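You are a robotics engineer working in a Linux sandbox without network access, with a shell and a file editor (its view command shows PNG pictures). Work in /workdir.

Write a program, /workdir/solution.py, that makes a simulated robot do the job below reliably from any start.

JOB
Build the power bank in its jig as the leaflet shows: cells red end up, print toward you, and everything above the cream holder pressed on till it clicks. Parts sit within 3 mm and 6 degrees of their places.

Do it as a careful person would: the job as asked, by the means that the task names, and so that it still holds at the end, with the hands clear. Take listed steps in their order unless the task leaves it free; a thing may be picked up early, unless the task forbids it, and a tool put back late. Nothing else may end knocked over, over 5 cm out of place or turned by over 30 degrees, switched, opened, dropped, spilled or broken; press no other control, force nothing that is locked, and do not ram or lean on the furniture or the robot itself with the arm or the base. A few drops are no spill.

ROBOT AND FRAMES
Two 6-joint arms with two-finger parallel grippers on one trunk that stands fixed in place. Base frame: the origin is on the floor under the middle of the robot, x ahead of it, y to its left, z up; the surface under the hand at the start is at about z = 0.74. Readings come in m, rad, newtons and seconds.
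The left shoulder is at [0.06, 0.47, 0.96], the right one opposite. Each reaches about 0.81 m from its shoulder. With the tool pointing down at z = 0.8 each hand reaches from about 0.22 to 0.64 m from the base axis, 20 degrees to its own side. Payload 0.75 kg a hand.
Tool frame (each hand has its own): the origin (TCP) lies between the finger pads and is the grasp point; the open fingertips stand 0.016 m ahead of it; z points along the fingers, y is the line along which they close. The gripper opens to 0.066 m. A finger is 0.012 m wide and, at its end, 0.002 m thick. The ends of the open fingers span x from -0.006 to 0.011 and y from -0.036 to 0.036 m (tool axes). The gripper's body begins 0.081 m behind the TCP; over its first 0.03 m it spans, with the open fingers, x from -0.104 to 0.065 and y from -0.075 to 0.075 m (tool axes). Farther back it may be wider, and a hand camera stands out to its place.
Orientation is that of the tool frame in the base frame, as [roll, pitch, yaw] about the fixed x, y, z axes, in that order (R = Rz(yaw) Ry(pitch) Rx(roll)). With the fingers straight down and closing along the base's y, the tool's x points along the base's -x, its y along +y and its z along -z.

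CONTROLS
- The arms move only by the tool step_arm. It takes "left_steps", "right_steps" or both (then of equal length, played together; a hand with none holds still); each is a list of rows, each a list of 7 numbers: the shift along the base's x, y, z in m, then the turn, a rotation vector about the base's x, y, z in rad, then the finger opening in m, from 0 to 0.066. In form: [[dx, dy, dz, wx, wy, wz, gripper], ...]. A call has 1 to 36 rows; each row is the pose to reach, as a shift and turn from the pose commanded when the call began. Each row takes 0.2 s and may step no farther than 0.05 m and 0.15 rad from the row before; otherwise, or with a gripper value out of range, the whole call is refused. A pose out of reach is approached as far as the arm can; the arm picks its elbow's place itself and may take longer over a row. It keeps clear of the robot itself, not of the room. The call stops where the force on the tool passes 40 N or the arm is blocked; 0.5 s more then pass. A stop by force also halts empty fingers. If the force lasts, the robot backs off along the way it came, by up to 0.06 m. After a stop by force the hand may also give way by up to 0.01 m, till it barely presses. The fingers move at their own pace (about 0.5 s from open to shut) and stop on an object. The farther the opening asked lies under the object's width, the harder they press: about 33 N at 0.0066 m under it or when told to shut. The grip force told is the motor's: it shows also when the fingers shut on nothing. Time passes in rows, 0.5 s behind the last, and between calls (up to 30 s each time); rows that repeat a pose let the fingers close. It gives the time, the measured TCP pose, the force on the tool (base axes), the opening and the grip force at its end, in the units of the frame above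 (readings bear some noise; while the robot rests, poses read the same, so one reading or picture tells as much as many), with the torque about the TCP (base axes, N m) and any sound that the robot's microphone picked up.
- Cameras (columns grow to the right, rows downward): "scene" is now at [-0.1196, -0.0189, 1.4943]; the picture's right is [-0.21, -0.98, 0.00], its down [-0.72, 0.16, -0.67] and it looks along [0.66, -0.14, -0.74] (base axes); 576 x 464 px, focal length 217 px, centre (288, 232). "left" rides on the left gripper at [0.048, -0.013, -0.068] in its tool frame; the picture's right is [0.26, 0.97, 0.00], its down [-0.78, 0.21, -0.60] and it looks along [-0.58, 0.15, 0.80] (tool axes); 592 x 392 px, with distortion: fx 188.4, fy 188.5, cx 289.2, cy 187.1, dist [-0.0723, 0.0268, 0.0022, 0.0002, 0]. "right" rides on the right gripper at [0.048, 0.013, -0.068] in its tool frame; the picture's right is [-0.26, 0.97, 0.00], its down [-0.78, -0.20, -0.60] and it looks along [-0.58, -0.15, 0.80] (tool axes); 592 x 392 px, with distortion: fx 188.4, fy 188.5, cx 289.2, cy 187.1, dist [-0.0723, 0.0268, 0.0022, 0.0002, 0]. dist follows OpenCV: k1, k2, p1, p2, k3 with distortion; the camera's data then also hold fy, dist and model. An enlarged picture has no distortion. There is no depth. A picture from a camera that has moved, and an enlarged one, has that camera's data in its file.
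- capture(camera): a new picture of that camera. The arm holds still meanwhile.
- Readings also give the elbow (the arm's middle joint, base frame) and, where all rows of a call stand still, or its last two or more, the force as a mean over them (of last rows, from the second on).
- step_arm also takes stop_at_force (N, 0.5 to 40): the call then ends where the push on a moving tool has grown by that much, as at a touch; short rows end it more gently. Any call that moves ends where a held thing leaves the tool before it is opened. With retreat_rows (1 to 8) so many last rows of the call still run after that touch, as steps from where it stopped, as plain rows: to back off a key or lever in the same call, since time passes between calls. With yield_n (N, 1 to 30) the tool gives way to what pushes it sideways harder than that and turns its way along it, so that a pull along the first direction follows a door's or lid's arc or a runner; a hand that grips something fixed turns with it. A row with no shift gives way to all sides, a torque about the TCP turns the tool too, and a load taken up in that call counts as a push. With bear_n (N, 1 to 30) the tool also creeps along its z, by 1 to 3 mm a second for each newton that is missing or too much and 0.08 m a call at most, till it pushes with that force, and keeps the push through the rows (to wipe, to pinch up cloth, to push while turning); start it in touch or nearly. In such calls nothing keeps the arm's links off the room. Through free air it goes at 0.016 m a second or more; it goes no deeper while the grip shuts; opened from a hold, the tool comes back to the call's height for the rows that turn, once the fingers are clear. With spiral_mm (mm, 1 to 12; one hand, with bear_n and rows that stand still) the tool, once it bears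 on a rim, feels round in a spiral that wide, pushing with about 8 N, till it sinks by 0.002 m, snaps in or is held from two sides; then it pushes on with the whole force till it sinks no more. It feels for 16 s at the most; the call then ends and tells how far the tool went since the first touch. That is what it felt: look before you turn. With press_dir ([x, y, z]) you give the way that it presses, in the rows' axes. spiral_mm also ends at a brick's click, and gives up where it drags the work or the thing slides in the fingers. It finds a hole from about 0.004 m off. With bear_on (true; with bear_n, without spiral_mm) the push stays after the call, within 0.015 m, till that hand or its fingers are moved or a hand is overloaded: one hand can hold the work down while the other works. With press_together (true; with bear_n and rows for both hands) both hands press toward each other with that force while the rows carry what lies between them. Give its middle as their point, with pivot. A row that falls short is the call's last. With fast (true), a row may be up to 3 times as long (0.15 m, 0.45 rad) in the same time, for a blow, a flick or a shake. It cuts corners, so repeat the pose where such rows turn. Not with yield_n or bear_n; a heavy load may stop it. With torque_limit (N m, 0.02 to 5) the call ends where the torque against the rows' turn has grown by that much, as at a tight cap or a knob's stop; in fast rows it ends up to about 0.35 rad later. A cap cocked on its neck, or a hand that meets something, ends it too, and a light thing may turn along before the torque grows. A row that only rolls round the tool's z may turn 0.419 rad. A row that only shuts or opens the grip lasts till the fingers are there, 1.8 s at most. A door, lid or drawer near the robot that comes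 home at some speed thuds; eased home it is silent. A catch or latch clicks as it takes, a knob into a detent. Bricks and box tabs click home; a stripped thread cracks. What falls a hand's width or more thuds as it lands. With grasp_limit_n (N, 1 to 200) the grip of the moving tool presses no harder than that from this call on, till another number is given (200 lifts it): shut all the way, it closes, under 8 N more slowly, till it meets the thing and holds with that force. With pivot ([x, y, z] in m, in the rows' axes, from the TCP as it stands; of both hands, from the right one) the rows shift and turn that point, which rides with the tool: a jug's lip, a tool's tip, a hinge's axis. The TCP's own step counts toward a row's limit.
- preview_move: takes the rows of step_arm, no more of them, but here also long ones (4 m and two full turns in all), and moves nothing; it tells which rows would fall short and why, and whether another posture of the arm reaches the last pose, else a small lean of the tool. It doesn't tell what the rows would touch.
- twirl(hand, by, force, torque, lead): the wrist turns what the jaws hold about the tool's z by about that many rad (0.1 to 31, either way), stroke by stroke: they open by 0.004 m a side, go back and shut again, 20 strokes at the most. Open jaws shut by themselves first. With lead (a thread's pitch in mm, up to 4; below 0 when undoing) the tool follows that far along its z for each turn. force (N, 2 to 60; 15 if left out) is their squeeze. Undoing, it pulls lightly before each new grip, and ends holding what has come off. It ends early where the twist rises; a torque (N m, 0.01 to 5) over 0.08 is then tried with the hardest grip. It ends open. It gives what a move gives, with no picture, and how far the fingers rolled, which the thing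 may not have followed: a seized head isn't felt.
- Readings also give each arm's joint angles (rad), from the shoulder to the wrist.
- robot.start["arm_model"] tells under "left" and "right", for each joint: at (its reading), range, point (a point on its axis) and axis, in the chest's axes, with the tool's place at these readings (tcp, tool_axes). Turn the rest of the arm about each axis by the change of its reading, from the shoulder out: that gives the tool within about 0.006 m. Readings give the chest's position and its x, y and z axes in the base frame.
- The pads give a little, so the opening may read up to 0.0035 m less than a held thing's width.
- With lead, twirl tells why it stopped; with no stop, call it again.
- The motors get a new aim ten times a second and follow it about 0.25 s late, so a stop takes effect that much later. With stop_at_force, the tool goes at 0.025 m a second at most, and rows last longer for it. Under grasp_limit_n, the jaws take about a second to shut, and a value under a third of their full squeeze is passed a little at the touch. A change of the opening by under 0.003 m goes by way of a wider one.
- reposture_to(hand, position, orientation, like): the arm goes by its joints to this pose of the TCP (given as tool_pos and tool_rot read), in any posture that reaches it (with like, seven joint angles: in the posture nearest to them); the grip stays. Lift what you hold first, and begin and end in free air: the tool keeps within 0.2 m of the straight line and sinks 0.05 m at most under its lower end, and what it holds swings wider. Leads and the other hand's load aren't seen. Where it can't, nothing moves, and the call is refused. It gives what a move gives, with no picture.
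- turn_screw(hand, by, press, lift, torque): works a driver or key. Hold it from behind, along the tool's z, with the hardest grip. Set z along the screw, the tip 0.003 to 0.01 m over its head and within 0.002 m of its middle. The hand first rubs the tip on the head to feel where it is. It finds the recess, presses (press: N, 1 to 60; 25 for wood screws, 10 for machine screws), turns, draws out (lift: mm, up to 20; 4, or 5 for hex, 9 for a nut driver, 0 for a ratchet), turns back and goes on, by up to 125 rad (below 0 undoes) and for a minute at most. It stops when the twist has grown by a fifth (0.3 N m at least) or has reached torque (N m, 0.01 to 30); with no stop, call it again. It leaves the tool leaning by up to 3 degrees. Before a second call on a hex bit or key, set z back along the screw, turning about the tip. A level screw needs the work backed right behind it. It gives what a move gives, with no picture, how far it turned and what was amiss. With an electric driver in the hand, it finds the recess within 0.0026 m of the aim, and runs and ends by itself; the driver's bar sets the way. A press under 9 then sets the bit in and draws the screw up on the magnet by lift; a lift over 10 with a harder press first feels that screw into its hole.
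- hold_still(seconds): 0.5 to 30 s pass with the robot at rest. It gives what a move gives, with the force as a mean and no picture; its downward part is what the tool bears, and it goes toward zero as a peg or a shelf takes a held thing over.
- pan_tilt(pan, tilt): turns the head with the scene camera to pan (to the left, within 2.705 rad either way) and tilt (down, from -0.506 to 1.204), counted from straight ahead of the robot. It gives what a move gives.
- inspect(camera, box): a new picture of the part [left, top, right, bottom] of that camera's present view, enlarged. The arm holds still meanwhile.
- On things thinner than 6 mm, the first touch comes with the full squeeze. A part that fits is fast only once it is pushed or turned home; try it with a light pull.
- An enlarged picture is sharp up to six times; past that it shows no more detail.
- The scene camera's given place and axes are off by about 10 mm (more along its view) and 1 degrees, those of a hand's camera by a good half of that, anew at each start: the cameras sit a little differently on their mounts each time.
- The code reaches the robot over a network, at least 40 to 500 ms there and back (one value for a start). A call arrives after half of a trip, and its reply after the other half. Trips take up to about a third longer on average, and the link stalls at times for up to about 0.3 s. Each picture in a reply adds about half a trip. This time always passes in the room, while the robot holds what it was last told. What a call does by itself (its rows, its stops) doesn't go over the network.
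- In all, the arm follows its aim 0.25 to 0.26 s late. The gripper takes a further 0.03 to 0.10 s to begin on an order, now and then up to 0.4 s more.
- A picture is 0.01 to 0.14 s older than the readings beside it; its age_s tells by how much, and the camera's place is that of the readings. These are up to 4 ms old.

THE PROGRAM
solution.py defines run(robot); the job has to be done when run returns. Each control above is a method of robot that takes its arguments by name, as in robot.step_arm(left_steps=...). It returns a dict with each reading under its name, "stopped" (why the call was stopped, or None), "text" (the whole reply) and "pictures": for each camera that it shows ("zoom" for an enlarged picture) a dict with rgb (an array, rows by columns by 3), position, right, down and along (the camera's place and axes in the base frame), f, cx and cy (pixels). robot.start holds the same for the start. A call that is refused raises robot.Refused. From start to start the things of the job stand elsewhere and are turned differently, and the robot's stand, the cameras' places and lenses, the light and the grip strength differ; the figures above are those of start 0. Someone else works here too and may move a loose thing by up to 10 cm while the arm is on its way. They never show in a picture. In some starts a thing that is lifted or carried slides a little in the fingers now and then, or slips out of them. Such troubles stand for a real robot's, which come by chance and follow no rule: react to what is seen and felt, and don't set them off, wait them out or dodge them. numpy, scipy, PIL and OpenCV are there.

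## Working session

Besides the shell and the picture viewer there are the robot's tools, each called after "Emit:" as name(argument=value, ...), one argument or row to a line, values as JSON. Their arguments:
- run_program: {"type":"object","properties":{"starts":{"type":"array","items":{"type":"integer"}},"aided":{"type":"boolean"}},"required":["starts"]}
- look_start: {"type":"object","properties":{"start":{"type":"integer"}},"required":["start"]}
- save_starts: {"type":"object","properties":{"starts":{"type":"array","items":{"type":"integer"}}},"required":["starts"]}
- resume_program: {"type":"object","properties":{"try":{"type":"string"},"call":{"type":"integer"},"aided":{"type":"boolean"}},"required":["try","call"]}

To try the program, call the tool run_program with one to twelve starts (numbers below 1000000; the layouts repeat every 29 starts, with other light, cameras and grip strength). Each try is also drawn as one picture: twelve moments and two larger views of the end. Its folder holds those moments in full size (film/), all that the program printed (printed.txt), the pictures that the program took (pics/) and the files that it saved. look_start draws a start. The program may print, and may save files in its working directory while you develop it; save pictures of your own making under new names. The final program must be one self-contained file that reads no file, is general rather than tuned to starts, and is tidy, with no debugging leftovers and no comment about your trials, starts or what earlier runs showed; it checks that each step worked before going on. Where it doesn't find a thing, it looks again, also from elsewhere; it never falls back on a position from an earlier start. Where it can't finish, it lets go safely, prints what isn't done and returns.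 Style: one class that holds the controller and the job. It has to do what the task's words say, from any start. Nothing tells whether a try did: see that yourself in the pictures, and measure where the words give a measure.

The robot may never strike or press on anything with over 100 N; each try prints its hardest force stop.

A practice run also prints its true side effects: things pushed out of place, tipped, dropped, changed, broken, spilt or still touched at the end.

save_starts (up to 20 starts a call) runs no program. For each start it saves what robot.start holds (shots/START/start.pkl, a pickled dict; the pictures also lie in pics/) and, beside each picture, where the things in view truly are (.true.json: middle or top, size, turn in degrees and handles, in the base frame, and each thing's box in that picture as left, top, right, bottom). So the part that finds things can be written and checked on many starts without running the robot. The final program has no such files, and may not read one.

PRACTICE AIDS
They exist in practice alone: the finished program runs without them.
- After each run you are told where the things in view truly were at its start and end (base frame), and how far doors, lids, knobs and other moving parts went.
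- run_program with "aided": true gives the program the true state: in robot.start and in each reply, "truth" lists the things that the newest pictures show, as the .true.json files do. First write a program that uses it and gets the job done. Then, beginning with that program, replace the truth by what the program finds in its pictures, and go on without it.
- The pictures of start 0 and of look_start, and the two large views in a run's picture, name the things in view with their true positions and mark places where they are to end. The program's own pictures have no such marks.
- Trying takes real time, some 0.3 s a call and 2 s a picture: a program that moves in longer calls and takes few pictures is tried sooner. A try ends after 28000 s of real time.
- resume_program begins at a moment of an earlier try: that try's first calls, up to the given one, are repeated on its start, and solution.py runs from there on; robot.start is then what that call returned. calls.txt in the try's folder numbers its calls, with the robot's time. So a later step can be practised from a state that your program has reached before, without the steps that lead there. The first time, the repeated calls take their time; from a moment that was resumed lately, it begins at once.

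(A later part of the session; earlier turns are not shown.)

View /workdir/pics/a.png

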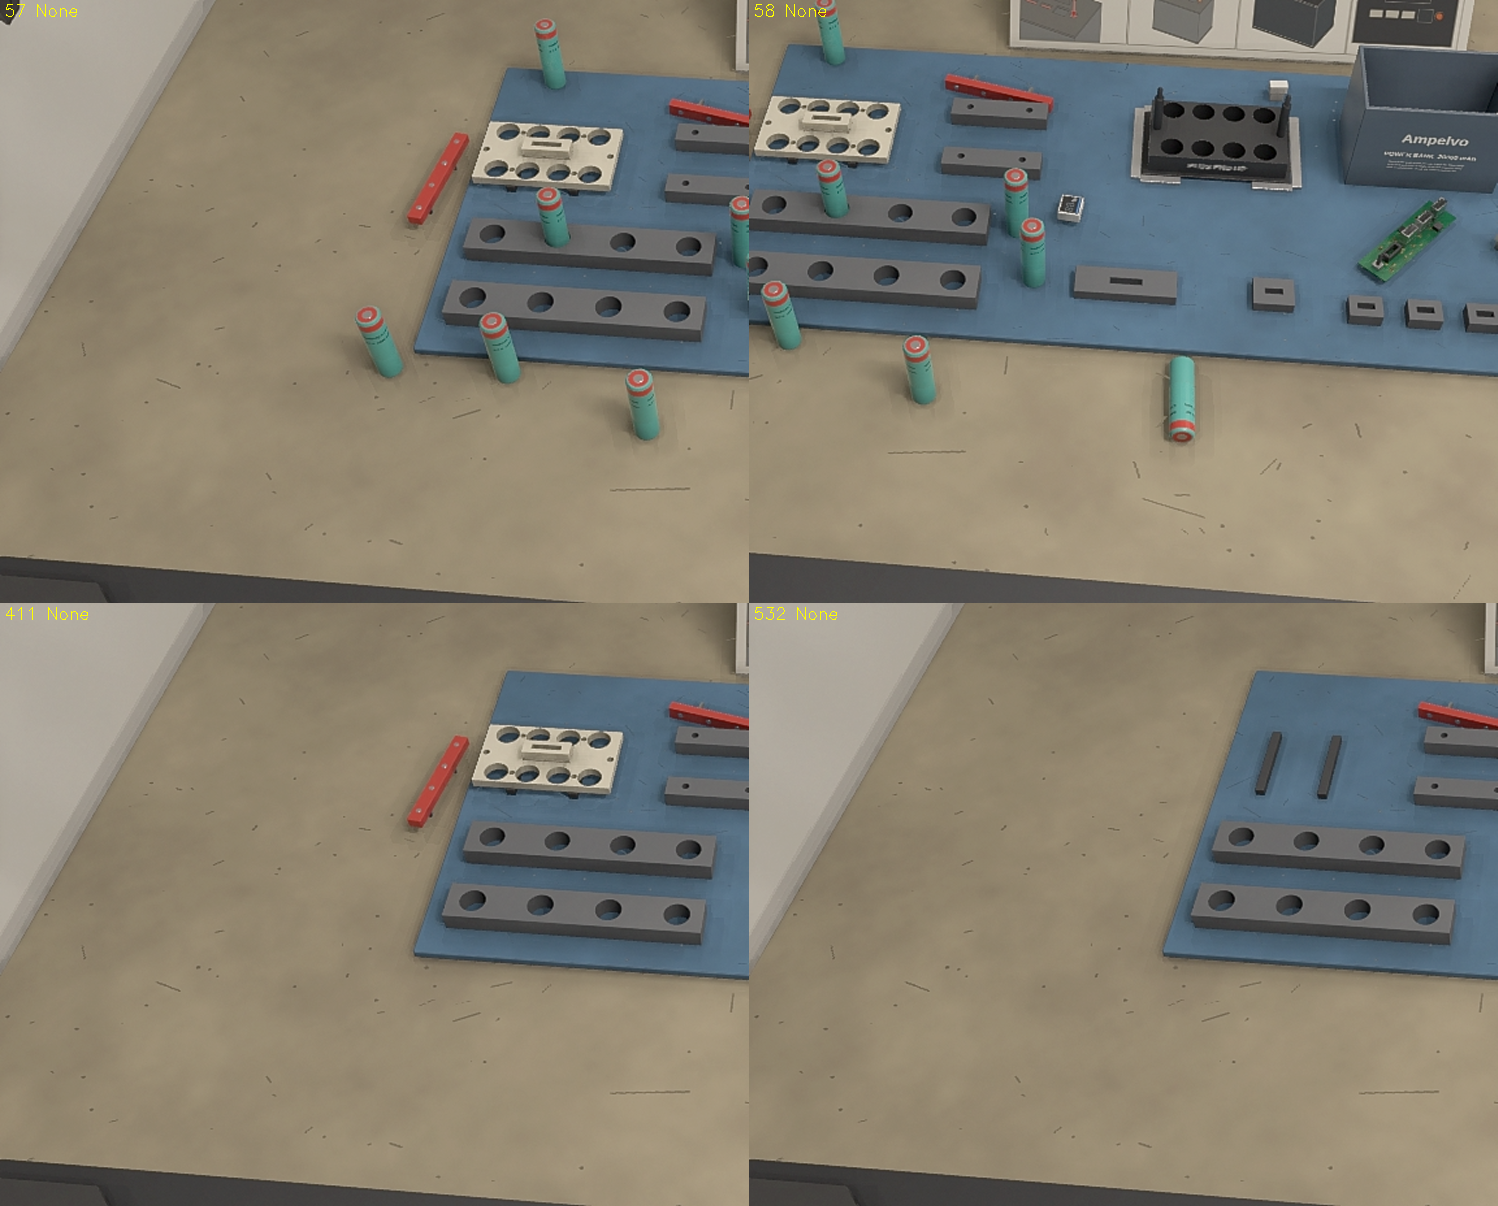

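```bash
cd /workdir; du -sh runs dev src pics 2>/dev/null; ls runs; wc -l src/*.py
```

```text
5.1G	runs
1.7M	dev
172K	src
22M	pics
002_start1
003_start0
004_start1
004_start2
004_start3
004_start4
004_start5
004_start6
004_start7
004_start8
004_start9
006_start0
007_start0
008_start0
008_start2
008_start7
009_start0
010_start0
011_start0
012_start0
013_start0
014_start0
015_start0
016_start0
017_start0
018_start0
019_start0
020_start0
021_start0
022_start0
023_start0
024_start0
025_start0
025_start1
025_start2
025_start3
025_start4
025_start5
025_start6
025_start7
025_start8
025_start9
026_start0
026_start1
026_start3
026_start6
026_start8
027_start0
027_start1
027_start3
027_start4
027_start7
028_start0
028_start1
028_start2
028_start3
028_start4
028_start5
028_start6
028_start7
028_start8
028_start9
029_start10
029_start11
029_start12
029_start13
029_start14
029_start15
029_start16
029_start17
029_start18
029_start2
029_start4
029_start8
030_start10
030_start4
031_start10
031_start4
032_start4
032_start6
033_start2
033_start4
033_start5
033_start7
034_start0
034_start1
034_start10
034_start11
034_start12
034_start14
034_start2
034_start4
034_start5
034_start6
034_start7
034_start8
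035_start0
035_start1
035_start10
035_start11
035_start12
035_start14
035_start2
035_start4
035_start5
035_start6
035_start7
035_start8
036_start0
036_start1
036_start11
036_start12
036_start13
036_start14
036_start15
036_start16
036_start17
036_start18
036_start4
036_start6
037_start11
037_start17
037_start3
038_start29
038_start32
038_start34
038_start36
038_start38
038_start40
038_start41
038_start42
038_start43
038_start44
038_start45
038_start46
041_start112
041_start119
041_start167
041_start30
041_start31
041_start33
041_start56
041_start58
041_start79
041_start82
041_start86
041_start96
    83 src/a_pose.py
   201 src/b_shapes.py
    11 src/build.py
   206 src/c_vision.py
   189 src/c_zcolour.py
   127 src/d_arm.py
   180 src/e_parts.py
   445 src/f_job.py
   250 src/g_plan.py
   391 src/h_handle.py
   194 src/i_survey.py
   134 src/j_job.py
     2 src/k_run.py
  2413 total
```

```bash
cd /workdir; grep -n "^==\|Snag" runs/041_start86/log.txt | tail -40
```

```text
6:== cell [-39.  22.   4.] call 54 real 79 owed 0 try 0
71:== cell [-13.  22.   4.] call 124 real 406 owed 0 try 0
102:== cell [13. 22.  4.] call 167 real 459 owed 0 try 0
142:== cell [-39. -22.   4.] call 236 real 541 owed 0 try 0
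164:== cell [39. 22.  4.] call 264 real 585 owed 0 try 0
197:== cell [-13. -22.   4.] call 318 real 663 owed 0 try 0
237:== cell [ 13. -22.   4.] call 382 real 742 owed 0 try 0
291:== cell [ 39. -22.   4.] call 466 real 842 owed 0 try 0
322:== holder [ 0.  0. 56.] call 515 real 901 owed 0 try 0
351:== rail [  0. -22.  57.] call 569 real 973 owed 0 try 0
376:== rail [ 0. 22. 57.] call 621 real 1207 owed 0 try 0
382:Snag: the rail was hard to take and has been shoved aside.
383:== rail [ 0. 22. 57.] call 637 real 1349 owed 1 try 1
391:Snag: the rail was hard to take and has been shoved aside.
392:== rail [ 0. 22. 57.] call 661 real 1460 owed 1 try 2
402:Snag: the rail slipped out of the fingers.
403:== rail [ 0. 22. 57.] call 683 real 1533 owed 1 try 3
410:Snag: the rail was hard to take and has been shoved aside.
411:== rail [ 0. 22. 57.] call 704 real 1658 owed 1 try 4
460:== board [ 0.  0. 66.] call 793 real 1769 owed 0 try 0
491:== display [24.  0. 75.] call 834 real 1846 owed 0 try 0
540:Snag: the display does not enter its seat.
542:== display [24.  0. 75.] call 937 real 2011 owed 1 try 1
573:== shell [0. 0. 4.] call 976 real 2089 owed 0 try 0
611:== lid [ 0.  0. 87.] call 1033 real 2187 owed 0 try 0
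644:== button [42.  0. 85.] call 1088 real 2269 owed 0 try 0
675:== plug [ 3.  0. 84.] call 1133 real 2349 owed 1 try 0
762:== plug [-37.   0.  84.] call 1305 real 2561 owed 0 try 0
787:== plug [-17.   0.  84.] call 1351 real 2635 owed 0 try 0
```

```bash
cd /workdir; sed -n 491,900p runs/041_start86/log.txt | cut -c1-220 | grep -v "^look\|^  look" | head -230
```

```text
== display [24.  0. 75.] call 834 real 1846 owed 0 try 0
   examined display 1.49 [ 0.1 -0.3  0.3  6.   4.9 -0.6] tilt 0
   vote display 0 0 840
  chart [11.  14.5]
  start 14.5 right [-1.419  1.577  9.879] 0.0263
   843 far 0.91/141 [-0.1 -0.1 -0.2] [-2.  4.  3.] sd [0.8 0.3 0.4] [5. 5. 9.]
   845 near 0.90/141 [ 0.1 -0.1  0.2] [0. 0. 0.] sd [0.6 0.2 0.3] [4. 5. 8.]
   850 at  [-0.   0.5 -0.2] [ 2.  5. -0.] 
   opening 25.6 for 26.3
   853 in hand 0.86/135 [-0.3  0.5  0.8] [-32.  -7.  18.] sd [0.6 0.3 0.2] [ 7.  6. 15.]
   vote display 0 0 853
  move right seat 7.5
   lowest 0.0 [1.  1.  1.  1.  1.  1.  1.  1.  1.2]
   857 stack right 0.66/658 [-0.   0.9  0.7] [-1. -0.  1.] sd [0.3 0.4 0.2] [4. 3. 3.]
   857   thing 0.73/137 [-0.6  1.2 -0.3] [-16. -17. 149.] sd [0.5 0.6 0.4] [ 8.  8. 18.]
   vote display 0 0 857
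   peck 862 [0. 0.] 0.7 [-1.7 -0.4  9.8] [ 1.9 -0.4  4.8] [-19. -20.   2.] [7.2, 4.2, 0.9]
   864 stack right 0.67/506 [-0.1  0.2  0.3] [-1.  0. -1.] sd [0.2 0.4 0.2] [4. 2. 3.]
   864   thing 0.73/135 [0.1 0.1 0.2] [ -7. -13.  -0.] sd [0.3 0.5 0.3] [ 7.  6. 12.]
   vote display 0 0 864
   peck 867 [0.  0.2] 0.2 [-1.8  0.3 10.5] [ 1.1 -0.6  5.2] [-16. -13.  -2.] [9.8, 6.5, -0.3]
   peck 873 [0.  0.5] 1.0 [-2.2  0.1  9.3] [ 2.1 -0.3  4.6] [-14. -16.   4.] [8.1, 3.9, 2.1]
   877 stack right 0.67/545 [-0.1  0.2 -0.3] [-1. -1. -0.] sd [0.2 0.4 0.2] [4. 2. 3.]
   877   thing 0.69/135 [ 0.4  0.5 -0.1] [ -8. -11.   2.] sd [0.3 0.5 0.3] [ 7.  8. 12.]
   vote display 0 0 877
   878 stack left 0.69/338 [ 0.5 -0.9  0.1] [ 0. -1.  0.] sd [0.6 0.3 0.4] [3. 3. 3.]
   878   thing 0.79/73 [ 0.2 -0.4  0.2] [-3. -6. 13.] sd [0.2 0.1 0.1] [6. 6. 8.]
   vote display 0 0 878
   peck 882 [0.2 0.8] 0.2 [-1.6  0.8 11.4] [2.2 0.1 5. ] [-19. -15.  -0.] [8.3, 4.7, -0.7]
   peck 886 [0. 1.] 0.8 [-2.4  1.  10.7] [2.8 1.4 6.6] [-15.  -8.   1.] [11.1, 7.3, 0.5]
   peck 889 [-0.2 -1.2] 0.8 [-2.1 -1.8 10.2] [ 2.6 -1.4  5.8] [-18. -11.   2.] [8.2, 5.1, -0.3]
   891 stack right 0.67/552 [-0.1  0.2  0.3] [-0.  1.  1.] sd [0.2 0.4 0.2] [4. 2. 3.]
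   891   thing 0.83/138 [ 0.5 -0.2  0.1] [-84. -64.  51.] sd [0.3 0.6 0.3] [ 8.  7. 17.]
   vote display 0 0 891
   892 stack left 0.70/347 [0.  0.4 0.2] [-0. -3.  2.] sd [0.6 0.3 0.4] [3. 3. 3.]
   892   thing 0.89/72 [ 0.4 -0.9  0.4] [-4. -6.  4.] sd [0.2 0.1 0.1] [6. 5. 8.]
   vote display 0 0 892
   peck 894 [-0.2 -1. ] 0.8 [-2.5 -1.4 12. ] [ 2.3 -1.1  6.4] [-19.  -8.  -0.] [8.0, 7.4, -2.5]
   peck 900 [0.  0.5] 1.0 [-2.  -0.2 10.1] [3.7 0.7 6.4] [-16. -13.  -0.] [6.2, 5.4, -1.8]
   peck 909 [-0.2  1.5] 0.9 [-1.8  0.8 10.6] [3.  0.8 6.7] [-12.  -9.   2.] [7.2, 7.2, -3.7]
   911 stack right 0.67/498 [-0.2  0.  -0.1] [-1.  1.  0.] sd [0.3 0.4 0.2] [4. 3. 3.]
   911   thing 0.82/91 [ 0.3 -0.1  0.1] [-25. -21.   2.] sd [0.3 0.5 0.2] [ 8.  6. 12.]
   vote display 0 0 911
   912 stack left 0.69/344 [-0.1 -0.1 -0. ] [ 1. -1.  0.] sd [0.6 0.3 0.4] [3. 3. 3.]
   912   thing 0.86/71 [ 0.1 -0.3 -0. ] [-9. -4. 16.] sd [0.2 0.1 0.1] [6. 5. 7.]
   vote display 0 0 912
   peck 915 [-0.2  1.8] 0.7 [-1.7  2.  11.5] [3.4 2.7 6.5] [-18.  -4.  -3.] [5.2, 4.5, -5.4]
   peck 919 [-0.5 -1. ] 0.5 [-2.5 -1.2 10. ] [ 3.7 -1.7  6.7] [-12.  -9.   0.] [6.5, 4.6, -4.6]
   peck 925 [-0.2  1.5] 1.7 [-0.8  2.1 11.1] [3.  2.3 6.6] [-17. -12.   2.] [7.4, 6.7, -5.1]
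Snag: the display does not enter its seat.
   934 down  [-0.4 -0.4 -1.7] [-2.  4. -3.] 
== display [24.  0. 75.] call 937 real 2011 owed 1 try 1
   examined display 1.33 [   -1.5     1.4    -0.8  -764.1 -3021.    -34.8] tilt 89
   vote display 0 0 943
  chart [11.  14.6]
  start 11.6 right [ 0.    2.5  14.83] 0.02
   946 far 0.96/113 [1.5 0.4 0.2] [-36. -19.  -6.] sd [0.3 0.6 0.6] [ 7.  7. 11.]
   948 near 0.96/113 [-0.1 -0.   0.1] [-0.  0.  0.] sd [0.2 0.5 0.4] [6. 5. 9.]
   950 at  [-1.2  0.2 -0.5] [ 1.  3. -1.] 
   opening 18.7 for 20.0
   953 in hand 0.92/103 [-0.4 -0.   0.2] [-7. -3. -8.] sd [0.3 0.5 0.3] [ 8.  8. 16.]
   vote display 1.0 0 953
  move right seat 6.6
   lowest 0.002625 [-1.6 -1.3 -0.9 -0.6 -0.6 -0.2  0.2  0.6  0.9]
   957 stack right 0.65/163 [-0.   0.3 -0.5] [-1.  1. -3.] sd [0.3 0.2 0.3] [3. 4. 2.]
   957   thing 0.91/103 [-0.1  0.4  0.2] [ 2.  1. -0.] sd [0.2 0.3 0.5] [ 7. 11.  6.]
   vote display 1.0 1.0 957
   peck 961 [0. 0.] 0.5 [-1.9  0.   9.8] [ 0.9 -0.2  2.3] [-22. -14.   0.] [6.1, 7.0, -2.3]
   964 stack right 0.76/241 [-0.4  0.  -0.4] [-1.  3. -1.] sd [0.2 0.4 0.3] [4. 3. 3.]
   964   thing 0.93/102 [ 0.5 -0.1  0.8] [-6. -6. 37.] sd [0.2 0.4 0.6] [ 8. 13.  8.]
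   vote display 1.0 2.0 964
   seated 0.93 [ 0.5 -0.1  1.9 -5.6 -6.3 37.4]
   969 stack right 0.69/467 [-0.7  1.   1.5] [-1. -0.  2.] sd [0.2 0.3 0.2] [4. 3. 3.]
   press display [24. -0. 93.] tilt 33 roll 0
   alight 971 [-1.1  0.8  6.7] [-0.2  0.9 -0. ]
    F 1.7 [-0.6  0.5 -0.2] [5.4, 4.1, 3.4]
  SOUND 973 heard snap
    F 3.4 [ 0.2 -0.6 -1.2] [-0.1, 0.1, 4.0]
   976 stack right 0.67/455 [ 0.1  0.1 -0.1] [-1. -1.  1.] sd [0.2 0.4 0.2] [4. 3. 3.]
   976   thing 0.91/127 [0.3 0.1 0.7] [-2. -2. 35.] sd [0.2 0.4 0.5] [7. 7. 7.]
   vote display 1.0 2 976
   seated 0.91 [ 0.3  0.1  0.7 -1.5 -1.5 34.9]
== shell [0. 0. 4.] call 976 real 2089 owed 0 try 0
   examined shell 1.06 [ 0.2  0.2 -0.1  0.3 -0.5 -0.5] tilt 0
   vote shell 0 0 982
   vote shell 1.0 0 985
  chart [0.8 4.8]
  start 1.8 right [60.5    1.    77.268] 0.003
   989 far 0.81/185 [-0.8 -1.5 -1. ] [1. 3. 1.] sd [0.2 0.1 0.3] [2. 2. 2.]
   991 near 0.81/171 [-0.3  0.   0.1] [-0.  0.  1.] sd [0.2 0.1 0.2] [2. 2. 1.]
   998 at  [-0.7  0.9 -0.7] [ 5.  5. -2.] 
   opening 2.4 for 3.0
   1001 in hand 0.74/152 [-0.3 -0.2 -0.5] [-0. -2. -2.] sd [0.2 0.2 0.2] [2. 2. 2.]
   vote shell 0 1.0 1001
  move right seat 1.7
   lowest 0.0 [5.6 5.7 5.7 5.7 6.  6.7 6.7 7.  7. ]
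   1005 stack right 0.56/465 [-0.3  0.1  0.3] [-0. -1.  1.] sd [0.5 0.4 0.7] [4. 4. 3.]
   1005   thing 0.72/145 [ 0.1  0.4 -0.1] [ 2. -1. -2.] sd [0.4 0.2 0.5] [5. 5. 4.]
   vote shell 0 1.0 1005
   peck 1010 [0. 0.] 2.1 [-3.3 -0.  62.8] [-0.1 -0.5 52.5] [ 2. -2. -2.] [-1.5, -1.7, 1.6]
   sunk [ 0.8 -1.7 32.3] [ 4.  1. -1.] [1.9, 1.3, 2.1]
   1012 stack right 0.64/493 [ 0.5 -0.1  0.2] [-1.  0.  3.] sd [0.5 0.3 0.5] [4. 4. 3.]
   1012   thing 0.68/141 [ 0.5  2.9 -0.8] [32. -6. -4.] sd [0.4 0.3 0.4] [4. 4. 3.]
   vote shell 0 1.0 1012
   peck 1015 [0. 0.] 1.0 [-1.3 -0.3 24.3] [ 1.9 -0.4 10.7] [ 6.  4. -3.] [4.5, 2.7, 1.7]
   sunk [ 1.7 -1.4 -1.6] [ 5. -5. -5.] [-10.7, -9.4, 3.0]
   1019 stack right 0.65/667 [-0.4 -0.1 -0.4] [-1. -2.  5.] sd [0.4 0.3 0.4] [4. 3. 2.]
   1019   thing 0.77/143 [-0.3  0.   0.1] [  4.  -1. -13.] sd [0.4 0.4 0.4] [6. 4. 3.]
   vote shell 0 1.0 1019
   seated 0.77 [ -0.3   0.    0.1   3.6  -0.7 -12.5]
   1023 stack right 0.70/436 [-0.8  1.2  0.8] [-1.  1. -2.] sd [0.2 0.4 0.3] [4. 3. 3.]
   press shell [ -1. -37.  92.] tilt 25 roll 0
   alight 1028 [-0.3  0.3  5.5] [ 1.1 -0.5  1.5]
    F 2.0 [ 0.  -0.4 -0.7] [4.7, 3.3, 4.0]
  SOUND 1030 heard snap
    F 4.0 [ 0.2 -0.6 -1.2] [-6.5, -4.8, 4.8]
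   1033 stack right 0.71/462 [0.  0.1 0.2] [-0.  2. -2.] sd [0.2 0.4 0.3] [4. 3. 3.]
   1033   thing 0.69/234 [-0.1  0.5 -0.9] [-1. -4. -3.] sd [0.3 0.4 0.3] [4. 4. 4.]
   vote shell 1.0 1.0 1033
   seated 0.69 [-0.1  0.5 -0.9 -1.1 -3.5 -2.6]
== lid [ 0.  0. 87.] call 1033 real 2187 owed 0 try 0
   examined lid 1.55 [  0.    1.5  -1.6  -9.7 -12.    3.2] tilt 5
  chart [0.8 7.5]
  start 4.5 right [-0.    19.907 15.293] 0.055
   1042 far 0.81/233 [-1.5  0.2 -0.9] [-1. 21.  3.] sd [0.1 0.1 0.3] [5. 6. 2.]
   1044 near 0.77/218 [ 0.1 -0.1 -0.1] [ 0.  1. -2.] sd [0.1 0.1 0.2] [4. 5. 2.]
   1045 at  [ 0.4 -0.7  0.2] [-1. -4.  3.] 
   opening 54.7 for 55.0
   1048 in hand 0.73/192 [ 0.3 -0.3 -0. ] [-3.  5. -1.] sd [0.1 0.1 0.2] [4. 4. 2.]
  move right seat 4.6
   lowest 0.0 [ 8.3  8.6  9.   9.4  9.8 10.1 10.5 10.9 11.3]
   1052 stack right 0.00/0 [0. 0. 0.] [0. 0. 0.] sd [1.3 1.3 1.2] [5. 5. 5.]
   1052   thing 0.62/192 [-0.  -0.1  0.2] [-15.   1.  -1.] sd [0.7 0.7 0.7] [7. 6. 5.]
   1053 stack left 0.59/346 [-2.   3.5 -1.3] [-1.  0. 11.] sd [0.7 0.5 0.5] [3. 2. 2.]
   1053   thing 0.78/161 [ 0.2 -0.   0.3] [ 7.  6. -4.] sd [0.5 0.4 0.4] [4. 4. 4.]
   peck 1058 [0. 0.] 1.3 [-1.5  0.7  9.3] [ 1.2 -0.9  0.5] [ -7. -13.  -2.] [13.3, 12.6, -1.5]
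   sunk [ 1.6 -0.9  0.1] [ 1. -2. -2.] [11.7, 13.5, -2.8]
   1062 stack right 0.00/0 [0. 0. 0.] [0. 0. 0.] sd [1.3 1.3 1.2] [5. 5. 5.]
   1062   thing 0.75/214 [-0.1  0.1  1. ] [-15.   1.   7.] sd [0.6 0.6 1.1] [7. 7. 6.]
   seated 0.75 [ -0.1   0.1   1.1 -15.3   0.7   6.8]
   1067 stack right 0.60/54 [-0.   1.2  0.3] [-2.  2. -1.] sd [0.7 0.4 1.1] [2. 4. 5.]
   press lid [-4. -9. 96.] tilt 33 roll 0
   alight 1079 [-0.2 -0.5  1.5] [ 1.  -0.6  1.3]
    F 3.0 [-0.1  0.3 -0.2] [-5.4, -3.9, 4.4]
    F 6.0 [ 0.3 -0.2 -0.2] [4.9, 3.4, 8.5]
    F 9.0 [ 0.8 -1.1 -0.3] [-4.6, -3.4, 8.6]
    F 12.0 [ 0.9 -1.2 -0.7] [2.4, 1.8, 12.8]
    F 15.0 [ 1.  -1.5 -0.8] [5.9, 5.7, 14.7]
  SOUND 1085 heard snap
    F 18.0 [ 1.3 -1.7 -1.8] [-0.2, 0.9, 17.5]
   1088 stack right 0.64/67 [ 0.6 -0.6  1.3] [-2. -2.  7.] sd [0.3 0.3 0.4] [2. 4. 3.]
   1088   thing 0.64/236 [-0.8  0.2 -1.1] [-15.  -1.  -1.] sd [0.2 0.3 0.4] [8. 6. 5.]
   seated 0.64 [ -0.8   0.2  -1.1 -14.6  -1.3  -0.8]
== button [42.  0. 85.] call 1088 real 2269 owed 0 try 0
   examined button 1.68 [ -0.5   0.8   0.  -29.   30.6  10.3] tilt 3
   vote button 0 0 1094
  chart [6.4 9.7]
  start 6.6 right [-0.966 -0.259  8.268] 0.01
   1097 far 0.85/17 [ 0.3  0.3 -0.6] [-16.  18.   1.] sd [0.3 0.4 1.8] [33. 23. 40.]
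   1099 near 0.83/16 [ 0.1 -0.2  0.1] [-5.  0.  0.] sd [0.3 0.2 1.4] [21. 21. 40.]
   1101 at  [ 0.3 -0.9 -0.6] [4. 2. 1.] 
   opening 8.5 for 10.0
   1104 in hand 0.87/13 [0.6 0.1 0.8] [ 9. -8.  1.] sd [0.7 0.5 1.1] [42. 56. 34.]
   vote button 0 0 1104
  move right seat 9.2
   lowest 0.005 [-1.4 -1.3 -1.5 -1.2 -1.3 -1.2 -0.6  0.   0.6]
   1108 stack right 0.83/82 [ 0.5 -0.6 -0.7] [-0.  1.  6.] sd [0.4 0.5 0.3] [5. 4. 3.]
   1108   thing 0.67/12 [-0.1 -0.1 -0. ] [ 0. -0. -0.] sd [0.3 0.3 0.7] [15. 15. 15.]
   vote button 0 0 1108
   peck 1111 [0. 0.] 0.7 [-1.8  0.4 12.9] [ 0.8 -0.2  5.9] [-14. -11.   2.] [14.4, 9.1, -0.4]
   sunk [0.1 0.1 6.1] [ 2.  3. -1.] [14.3, 8.4, -1.5]
   1115 stack right 0.79/133 [0.  0.1 0.2] [ 0. -1. -1.] sd [0.2 0.5 0.3] [5. 2. 2.]
   1115   thing 0.95/14 [0.3 0.3 0.8] [-2. 11. -0.] sd [0.4 0.4 1.5] [26. 26. 30.]
   vote button 0 0 1115
   seated 0.95 [ 0.3  0.3  3.8 -2.3 11.3 -0. ]
   1119 stack right 0.75/230 [-0.9  1.2  1.5] [-4.  2.  1.] sd [0.3 0.3 0.1] [3. 1. 3.]
   press button [ 42.   0. 103.] tilt 57 roll 0
   alight 1129 [-1.5  0.4  6. ] [ 0.4 -1.3 -1.3]
  SOUND 1130 heard snap, pop
    F 5.9 [ 3.1  0.3 -4. ] [-0.3, -0.5, 9.7]
   1133 stack right 0.79/216 [0.1 0.1 0.1] [-2. -0.  2.] sd [0.5 0.4 0.2] [3. 2. 3.]
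   1133   thing 0.74/20 [ 0.   0.1 -0.6] [ 1.  1. -0.] sd [0.6 0.4 0.3] [23. 25. 30.]
   vote button 0 0 1133
   seated 0.74 [ 0.   0.1  1.3  0.9  1.1 -0.1]
== plug [ 3.  0. 84.] call 1133 real 2349 owed 1 try 0
   1139 stack right 0.67/75 [-0.7  1.2  1.7] [-5. -3.  4.] sd [0.3 0.3 0.3] [2. 3. 4.]
   press lid [-4. -9. 95.] tilt 33 roll 0
   alight 1144 [-1.2  0.7  6.5] [-0.8  2.7  0.1]
    F 3.0 [ 0.2 -0.2 -0.2] [-11.1, -7.1, 6.0]
    F 6.0 [ 0.3 -0.2 -0.3] [-7.1, -4.7, 8.2]
    F 9.0 [ 0.4 -0.3 -0.4] [-7.3, -4.0, 10.9]
    F 12.0 [ 0.5 -0.4 -0.4] [12.5, 9.5, 15.4]
    F 15.0 [ 1.7 -1.6 -0.2] [16.6, 12.5, 16.6]
    F 18.0 [ 2.5 -2.5 -0.5] [-5.4, -3.4, 16.7]
   1156 stack right 0.89/30 [ 1.1 -2.3  1.2] [ 2. -3. -3.] sd [0.5 0.7 0.5] [5. 5. 4.]
   press lid [  0.  19. 108.] tilt 41 roll 0
   alight 1161 [-0.2  1.   6.4] [-1.6  0.3 -1.3]
    F 3.0 [-0.1 -0.3 -0.2] [-2.4, -2.5, 4.0]
    F 6.0 [-0.1 -0.3 -0.4] [4.3, 3.0, 8.1]
    F 9.0 [-0.  -0.4 -0.4] [0.6, -0.7, 10.0]
    F 12.0 [ 0.4 -1.2 -0.6] [4.1, 2.6, 11.7]
    F 15.0 [ 0.6 -1.2 -0.7] [12.2, 7.6, 17.1]
    F 18.0 [ 0.9 -1.6 -0.8] [0.3, 0.2, 15.5]
   1174 stack right 0.65/64 [-0.2  1.6 -1.4] [1. 3. 1.] sd [0.4 0.3 0.3] [3. 4. 4.]
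   press lid [-4. -9. 95.] tilt 33 roll 0
   alight 1180 [0.1 0.6 4.2] [ 0.2 -0.5  0.2]
    F 3.4 [-0.1  0.1 -0.3] [11.0, 8.4, 7.9]
    F 6.9 [ 0.1 -0.2 -0.2] [-3.0, -4.4, 8.0]
    F 10.3 [ 0.3 -0.4 -0.3] [1.8, -0.2, 12.9]
    F 13.8 [ 0.4 -0.6 -0.1] [1.2, -0.7, 13.3]
    F 17.2 [ 0.6 -0.9 -0.2] [17.9, 12.8, 18.6]
    F 20.7 [ 1.5 -3.  -0.4] [-1.0, -3.8, 19.2]
   1192 stack right 0.80/25 [ 0.3 -0.4 -0. ] [ 1. -1.  2.] sd [0.4 0.5 0.4] [5. 5. 4.]
   press lid [  0.  19. 108.] tilt 41 roll 0
   alight 1204 [-0.1  0.9  5. ] [-0.5  0.5  1.5]
    F 3.4 [ 1.3  0.4 -1.7] [-2.8, -1.4, 5.3]
    F 6.9 [ 1.5  0.2 -1.8] [-5.5, -3.3, 7.0]
    F 10.3 [ 1.7  0.1 -1.9] [5.8, 4.1, 10.9]
    F 13.8 [ 1.8 -0.1 -2.1] [-4.7, -2.4, 14.8]
    F 17.2 [ 1.9 -0.2 -2.2] [11.0, 6.6, 16.5]
    F 20.7 [ 2.6 -0.7 -2.1] [9.7, 7.4, 19.4]
   1217 stack right 0.78/84 [ 0.5  0.1 -0.5] [ 4. -2.  2.] sd [0.2 0.2 0.2] [3. 3. 2.]
   press lid [-4. -9. 95.] tilt 33 roll 0
   alight 1228 [-0.5 -0.1  5.6] [0.2 0.1 3.5]
    F 4.5 [-0.6 -0.9 -2.9] [7.4, 6.8, 7.1]
    F 9.0 [-0.4 -1.1 -2.9] [3.2, 2.6, 10.2]
    F 13.5 [-0.2 -1.6 -3.1] [4.0, 2.0, 12.1]
    F 18.0 [-0.  -1.8 -3.2] [-0.1, -1.3, 15.4]
    F 22.5 [ 0.2 -2.6 -3.3] [2.3, -0.9, 19.9]
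    F 27.0 [ 0.2 -3.5 -3.2] [1.2, -2.6, 23.3]
```

```bash
cd /workdir; cat src/j_job.py src/k_run.py
```

```text
    # ------------------------------------------------------------ the job

    def secure(self, arm, thing, seat):
        """Makes sure that a thing lies in its seat, and presses it home."""
        part, height = thing.part, self.inspect_seat(arm, thing, seat)
        for boldness in BOLDNESS:
            for point in part.presses:
                if not self.clicked(thing) and (height > PROUD or part.clicks and not self.popped):
                    self.press(arm, thing, point, boldness)
                    height = self.inspect_seat(arm, thing, seat)
        if not self.clicked(thing) and (height > PROUD + 0.5 * MM or part.clicks and not self.popped and self.mishaps < 3):
            raise Snag("the %s does not go home" % part.name)
        thing.pose, thing.seated = self.seat_near(thing, seat), True
        self.built.append(thing)

    def exposed(self):
        """The parts that have to click and can be got at, the latest first."""
        covered = any(thing.part is LID for thing in self.built)
        return [thing for thing in self.built[::-1] if thing.part.clicks and (thing.part in (LID, BUTTON, PLUG) or not covered)]

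    def mend(self, rounds):
        """Presses on the seated parts, in rounds of some boldness, till those that came loose have clicked again."""
        self.due = sum(thing.part.clicks for thing in self.built)
        for boldness in rounds:
            for thing in self.exposed():
                for point in thing.part.presses:
                    if self.owed and (thing.part is not BUTTON or boldness > 1 and not self.to_do()):
                        with suppress(Snag):
                            self.press(self.nearer, thing, point, boldness)

    def audit(self):
        """While a click is missing, looks whether one of the latest parts has been knocked off its seat."""
        for thing in self.exposed()[:2]:
            if self.owed:
                seat = thing.pose
                self.park(self.other(self.nearer))
                self.watch(self.nearer, carry(seat, thing.part.middle))
                thing.seated, self.built = False, [each for each in self.built if each is not thing]
                self.inspect_seat(self.nearer, thing, seat)
                thing.pose, thing.seated = seat, True
                self.built = sorted(self.built + [thing], key=lambda each: PARTS.index(each.part))

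    def choose(self, part, seat):
        """The loose part that is best to take next, looked at from near by; first any that went astray on the stack."""
        scene = self.survey(part)
        things = [thing for thing in self.loose(part) if self.on_stack(thing)] or self.loose(part)
        if not things:
            raise Snag("no %s is to be seen" % part.name)
        if len(things) > 1:
            chart = self.chart(things[0], seat)
            things.sort(key=lambda thing: self.best_pick(thing, chart.values).cost + self.random.uniform(0, 3 * self.mishaps))
        if not self.clicked(things[0]):
            self.examine(things[0], scene)
        return things[0]

    def mount(self, part, seat):
        """Finds a part, brings it to its seat and makes it fast there."""
        self.popped, self.due = self.owed, self.due + part.clicks
        thing = self.choose(part, seat)
        if self.clicked(thing) and apart(part, thing.pose, seat) < np.pi / 2 or self.lies_in(thing, seat) and self.mishaps % 2 != part.clicks:
            arm = self.nearer
            self.park(self.other(arm))
            self.watch(arm, carry(seat, part.middle))
        else:
            arm, goal = self.fetch(thing, seat)
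            self.insert(arm, goal)
        try:
            self.secure(arm, thing, seat)
        except Snag:
            if part is BUTTON and not self.clicked(thing) and thing.pose[2, 3] - seat[2, 3] > 4.2 * MM:
                thing.pose = thing.pose @ part.twin
            raise

    def free_hands(self):
        """Sets down what a hand still holds, and takes both hands out of the way."""
        for arm in sorted(self.arms, key=lambda arm: arm.held is not None):
            for _ in range(3):
                try:
                    self.rise(arm, 0.02)
                    if arm.held:
                        self.rest(arm)
                    self.park(arm)
                    break
                except self.setbacks as snag:
                    print("Snag: %s." % snag)

    def to_do(self):
        """The empty seats and their parts in the leaflet's order; of the cells, those far from the nearer arm come first."""
        cells = sorted(CELL.seats, key=lambda seat: -np.linalg.norm(seat[:3, 3] - self.nearer.home[:3, 3]))
        return [(part, seat) for part in PARTS for seat in (cells if part is CELL else part.seats)
                if not any(np.allclose(thing.pose[:3, 3], seat[:3, 3]) for thing in self.built)]

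    def try_step(self):
        """Makes fast what came loose, then mounts the next part; tells whether that went without a snag."""
        try:
            self.mend(BOLDNESS[:1] if self.mishaps else BOLDNESS)
            self.audit()
            self.mount(*self.to_do()[0])
            return True
        except self.setbacks as snag:
            print("Snag: %s." % snag)
            if not isinstance(snag, Snag): tell(traceback.format_exc()[-600:])  #D
            self.free_hands()
            return False
        finally:
            for arm in self.arms:
                arm.base = arm.home

    def assemble(self):
        """Mounts part after part, till all are in or there have been too many snags."""
        snags = 0
        while self.to_do() and self.mishaps < TRIES and snags < MOST_SNAGS:
            if self.try_step():
                self.mishaps = 0
                for arm in self.arms:
                    arm.declined = arm.declined[:0]
            else:
                self.mishaps, snags = self.mishaps + 1, snags + 1
        self.mend((1, 1.15, 1, 1.5, 1))

    def build(self):
        """Does the whole job, leaves the hands clear and prints how it stands."""
        try:
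            self.prepare()
            self.assemble()
        except self.setbacks as snag:
            print("Giving up: %s." % snag)
        self.free_hands()
        if self.to_do():
            print("Not done: no %s in place." % ", ".join(part.name for part, _ in self.to_do()))
        if self.owed:
            print("Not done: %d of the parts in place did not click." % self.owed)
        if not self.to_do() and not self.owed:
            print("The power bank is built.")
def run(robot):
    PowerBankBuilder(robot).build()
```

```bash
cd /workdir; sed -n 720,1000p runs/041_start86/log.txt | cut -c1-170 | grep -v "stack \|vote" | grep -n "press\|SOUND\|==\|seated\|Snag\|alight\|peck\|sunk" | head -120; tail -30 runs/041_start86/printed.txt | cut -c1-200
```

```text
2:   press lid [  0.  19. 108.] tilt 41 roll 270
3:   alight 1245 [0.1 0.2 4.5] [ 0.8 -0.4 -1.9]
12:   seated 0.71 [-0.1  0.2  1.2 -2.8  2.4 -0.2]
14:   seated 0.66 [ -0.5  -0.2  -1.  -13.4  -2.3   0.5]
27:  SOUND 1296 heard snap
28:   alight 1298 [-0.2  0.6  4.3] [ 0.5 -0.   1.4]
31:  SOUND 1301 heard snap
35:   seated 0.92 [  0.5  -0.2   1.1  16.1  28.7 -27.2]
36:== plug [-37.   0.  84.] call 1305 real 2561 owed 0 try 0
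50:   alight 1344 [-0.6  0.6  3.9] [-1.2  1.1  1.2]
53:  SOUND 1347 heard snap
57:   seated 0.95 [  0.3   0.1   0.4  25.6  24.3 -20.2]
58:== plug [-17.   0.  84.] call 1351 real 2635 owed 0 try 0
73:   alight 1390 [-0.1  1.2  3.9] [0.7 1.3 0.8]
75:  SOUND 1392 heard snap
78:  SOUND 1394 heard pop, pop
80:   seated 0.97 [ 0.3 -0.3  1.8  2.6 10.3 -1.9]
81:   press plug [-17.   0. 104.] tilt 41 roll 0
82:  SOUND 1406 heard snap
83:   alight 1406 [-0.6  0.9  5.9] [-0.9 -0.2  1. ]
90:   press plug [-37.   0. 104.] tilt 41 roll 0
91:   alight 1428 [-0.1  0.7  5.9] [-1.8  1.7  1.9]
98:   press plug [  3.   0. 104.] tilt 33 roll 0
99:   alight 1452 [-0.2  1.7  5.7] [0.8 0.7 2.8]
106:   press lid [-4. -9. 95.] tilt 65 roll 90
107:   alight 1469 [-0.6  0.5  5.1] [-0.7  0.5 -0.3]
114:   press lid [  0.  19. 108.] tilt 41 roll 0
115:   alight 1486 [-0.4  1.2  6.7] [-1.3  1.3  0.2]
122:   press plug [-17.   0. 104.] tilt 41 roll 0
123:   alight 1502 [0.2 0.4 5.7] [ 2.4 -0.1  1. ]
130:   press plug [-37.   0. 104.] tilt 41 roll 0
131:   alight 1518 [-0.1  0.5  6.1] [-0.2  1.8  0.6]
138:   press plug [  3.   0. 104.] tilt 33 roll 0
139:   alight 1540 [-0.4  1.2  5.7] [-0.4  2.7  1.5]
146:  SOUND 1548 heard pop
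147:   press button [42.  0. 99.] tilt 57 roll 0
148:   alight 1557 [0.4 0.5 4.8] [-0.4  0.9  0.9]
150:   press lid [-4. -9. 95.] tilt 65 roll 90
151:   alight 1574 [-0.3  0.7  5.5] [ 0.  -1.1 -1. ]
158:   press lid [  0.  19. 108.] tilt 41 roll 0
159:   alight 1593 [-0.   0.4  4.2] [ 0.  -1.2 -0.4]
166:   press plug [-17.   0. 104.] tilt 41 roll 0
167:   alight 1612 [-0.7  0.7  6.5] [-1.6  0.9  0.5]
174:   press plug [-37.   0. 104.] tilt 41 roll 0
175:   alight 1636 [-0.6  0.3  5.9] [-2.   0.4  1. ]
182:   press plug [  3.   0. 104.] tilt 33 roll 0
183:  SOUND 1653 heard snap
184:  SOUND 1655 heard pop
185:   alight 1655 [-0.5  0.8  6.3] [-0.   2.   1.8]
192:   press lid [-4. -9. 95.] tilt 65 roll 90
193:   alight 1673 [-1.   0.6  5.9] [-0.2 -0.5 -0.3]
200:   press lid [  0.  19. 108.] tilt 41 roll 0
201:   alight 1696 [-1.2  0.9  6.5] [1.4 1.  0.6]
208:   press plug [-17.   0. 104.] tilt 41 roll 0
209:   alight 1710 [-0.3  0.8  7.4] [-0.   1.8  0.5]
210:  SOUND 1711 heard snap
217:  SOUND 1718 heard pop
218:   press plug [-37.   0. 104.] tilt 49 roll 0
219:   alight 1725 [-0.8  0.1  5.6] [-1.2 -1.7  1. ]
226:   press plug [  3.   0. 104.] tilt 33 roll 0
227:   alight 1748 [-0.7 -0.1  5.1] [-1.3  1.8  2.1]
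234:   press button [42.  0. 99.] tilt 57 roll 0
235:   alight 1765 [-0.1  0.6  6.5] [ 0.7  0.6 -0.1]
237:   press lid [-4. -9. 95.] tilt 65 roll 90
238:   alight 1775 [-0.7  0.8  5.2] [ 0.2  0.1 -1.2]
245:   press lid [  0.  19. 108.] tilt 41 roll 0
246:   alight 1796 [-0.3  0.1  6. ] [-0.9  1.4  2.3]
ce:70 ce:43 ce:69 ce:28 ce:54 ce:64 ce:84 ce:49 ho:54 ra:52 ra!:16 ra!:24 ra!:22 ra!:21 ra:89 bo:41 di!:103 di:39 sh:57 li:55 bu:45 pl:172 pl:46 pl:45 owed 2 left 0
calls 1899 pics 346 real 3454 s cpu 412
```

```bash
cd /workdir; grep -n "def " src/h_handle.py; awk '/def press/,0' src/h_handle.py; awk '/def bear_down/,/def settle/' src/f_job.py
```

```text
3:    def come_to(self, arm, *tools):
11:    def clear_above(self, arm, tool, joints, least=0.0):
18:    def come_over(self, arm, *tools):
25:    def rise(self, arm, least):
30:    def find_in_hand(self, arm, swing=np.zeros(3)):
42:    def grasp(self, arm, thing, pick, doubt):
78:    def let_go(self, arm, opening, away=RUN_IN):
84:    def pick_up(self, thing, pick):
95:    def set_down(self, arm, goal):
106:    def rest(self, arm, aside=False):
117:    def shove(self, thing, stroke):
136:    def make_way(self, thing, seat, cost):
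155:    def hand_over(self, giver, pick):
167:    def fetch(self, thing, seat):
198:    def stack(self, but=None):
201:    def on_stack(self, thing):
205:    def watch(self, arm, target):
218:    def register(self, arm, thing, seat):
233:    def measure(self, arms, thing, seat, cover, *doubts):
248:    def bearings(arm):
253:    def tool_over(self, arm, goal, height, aside=(0, 0), sloping=1.0):
257:    def foot(self, arm, goal):
262:    def clicked(self, thing):
265:    def slide(self, arm, goal, entry, floor, aside, depth):
290:    def jab(self, arm, goal, entry, floor, aside):
305:    def enter(self, arm, goal, entry, floor):
330:    def insert(self, arm, goal):
346:    def press(self, arm, thing, point, boldness):
366:    def seat_near(thing, seat):
371:    def lies_in(self, thing, seat):
375:    def inspect_seat(self, arm, thing, seat):
    def press(self, arm, thing, point, boldness):
        """Presses on a point of a thing with the shut fingertips till no click is owed, unless the point is covered."""
        part, point = thing.part, carry(thing.pose, point)
        tilt, way, roll = np.mgrid[25:66:8, -40:41:10, 0:360:90].reshape(3, -1) * DEG
        tools, tips = fingertip_poses(point, way + np.arctan2(*(point - arm.base[:3, 3])[1::-1]), tilt, roll)
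        costs = self.reach_costs(arm, shifted(tools, 0.015 * Z), shifted(tools, -4 * MM * Z)).min(-1) + 0.3 * (1 - np.cos(roll))
        costs += gap_cost(hand_gaps(shifted(tools, 4 * MM * Z), 0, self.obstacles(arm=arm))) + 2 * np.abs(tilt - part.slant)
        costs += self.random.uniform(0, 2 * (boldness - 1), len(costs))
        if np.isfinite(costs.min()):
            tool, tip = tools[costs.argmin()], tips[costs.argmin()]
            self.rise(arm, 0.015)
            self.grip(arm, 0)
            self.come_to(arm, shifted(tool, 0.015 * Z), tool)
            self.register(arm, thing, thing.pose)
            print("   press", part.name, (point * 1e3).round(), "tilt %.0f roll %.0f" % (tilt[costs.argmin()] / DEG, roll[costs.argmin()] / DEG))  #D
            self.alight(arm, tool, tip, 5.5 * MM, 0.8 * MM)
            self.bear_down(arm, tip, boldness * bearable(part, point), lambda share: share > part.firm and not self.owed, 1 if part is BUTTON else 6)
            self.dip(arm, -0.02)

    @staticmethod
    def seat_near(thing, seat):
        """The seat, turned as the thing is."""
        like = seat @ thing.part.turns
        return like[np.linalg.norm(offset(like, thing.pose)[:, 3:], axis=1).argmin()]

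    def lies_in(self, thing, seat):
        step = offset(self.seat_near(thing, seat), thing.pose)
        return np.linalg.norm(step[:2]) < 2.5 * MM and -3 * MM < step[2] < thing.part.deepest and np.linalg.norm(step[3:5]) < 10 * DEG and abs(step[5]) < 20 * DEG

    def inspect_seat(self, arm, thing, seat):
        """Makes sure that a thing that was let go lies in its seat, and tells how high over it."""
        part, seat, clicked = thing.part, self.seat_near(thing, seat), self.clicked(thing)
        likely, fits = shifted(seat, np.clip(thing.pose[2, 3] - seat[2, 3], 0, 0.006) / 2 * Z * (not clicked)), []
        for viewer in (arm, self.other(arm)):
            thing.pose = likely
            if viewer is not arm:
                self.watch(viewer, carry(seat, part.middle))
            match = self.measure((viewer,), thing, seat, spread([0.7 * MM, 0.7 * MM, 3 * MM], 0.03), *[SLID] * (not clicked))
            print("   seated %.2f" % match, (offset(seat, thing.pose) * 1e3).round(1))  #D
            if apart(part, thing.pose, seat) > np.pi / 2:
                raise Snag("the %s sits the wrong way round" % part.name)
            if clicked or match > 0.45 and self.lies_in(thing, seat):
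                return thing.pose[2, 3] - seat[2, 3]
            fits.append((match, thing.pose))
        thing.pose = max(fits, key=lambda each: each[0])[1]
        raise Snag("the %s is not in its seat" % part.name)
    def bear_down(self, arm, point, most, enough, stages=6):
        """Bears down with a point of the tool, in stages up to a force, till that is enough or something comes loose."""
        touching, give, popped = arm.aim, -jacobian(arm.joints, point)[2] / STIFFNESS, self.popped
        start = carry(self.tool(arm), point)  #D
        for shares in np.linspace(0, 1, 2 * stages + 1)[1:].reshape(stages, 2):
            if self.popped <= popped and not enough(shares[-1]):
                self.play(arm, touching + np.outer(most * shares, give))
                print("    F %.1f" % (most * shares[-1]), ((carry(self.tool(arm), point) - start) * 1e3).round(1), self.robot.last[arm.name + "_force"])  #D
        self.relax(arm)

    def settle(self, arm, goal, tolerance, point=PAD, tries=4, lever=0.0):
```

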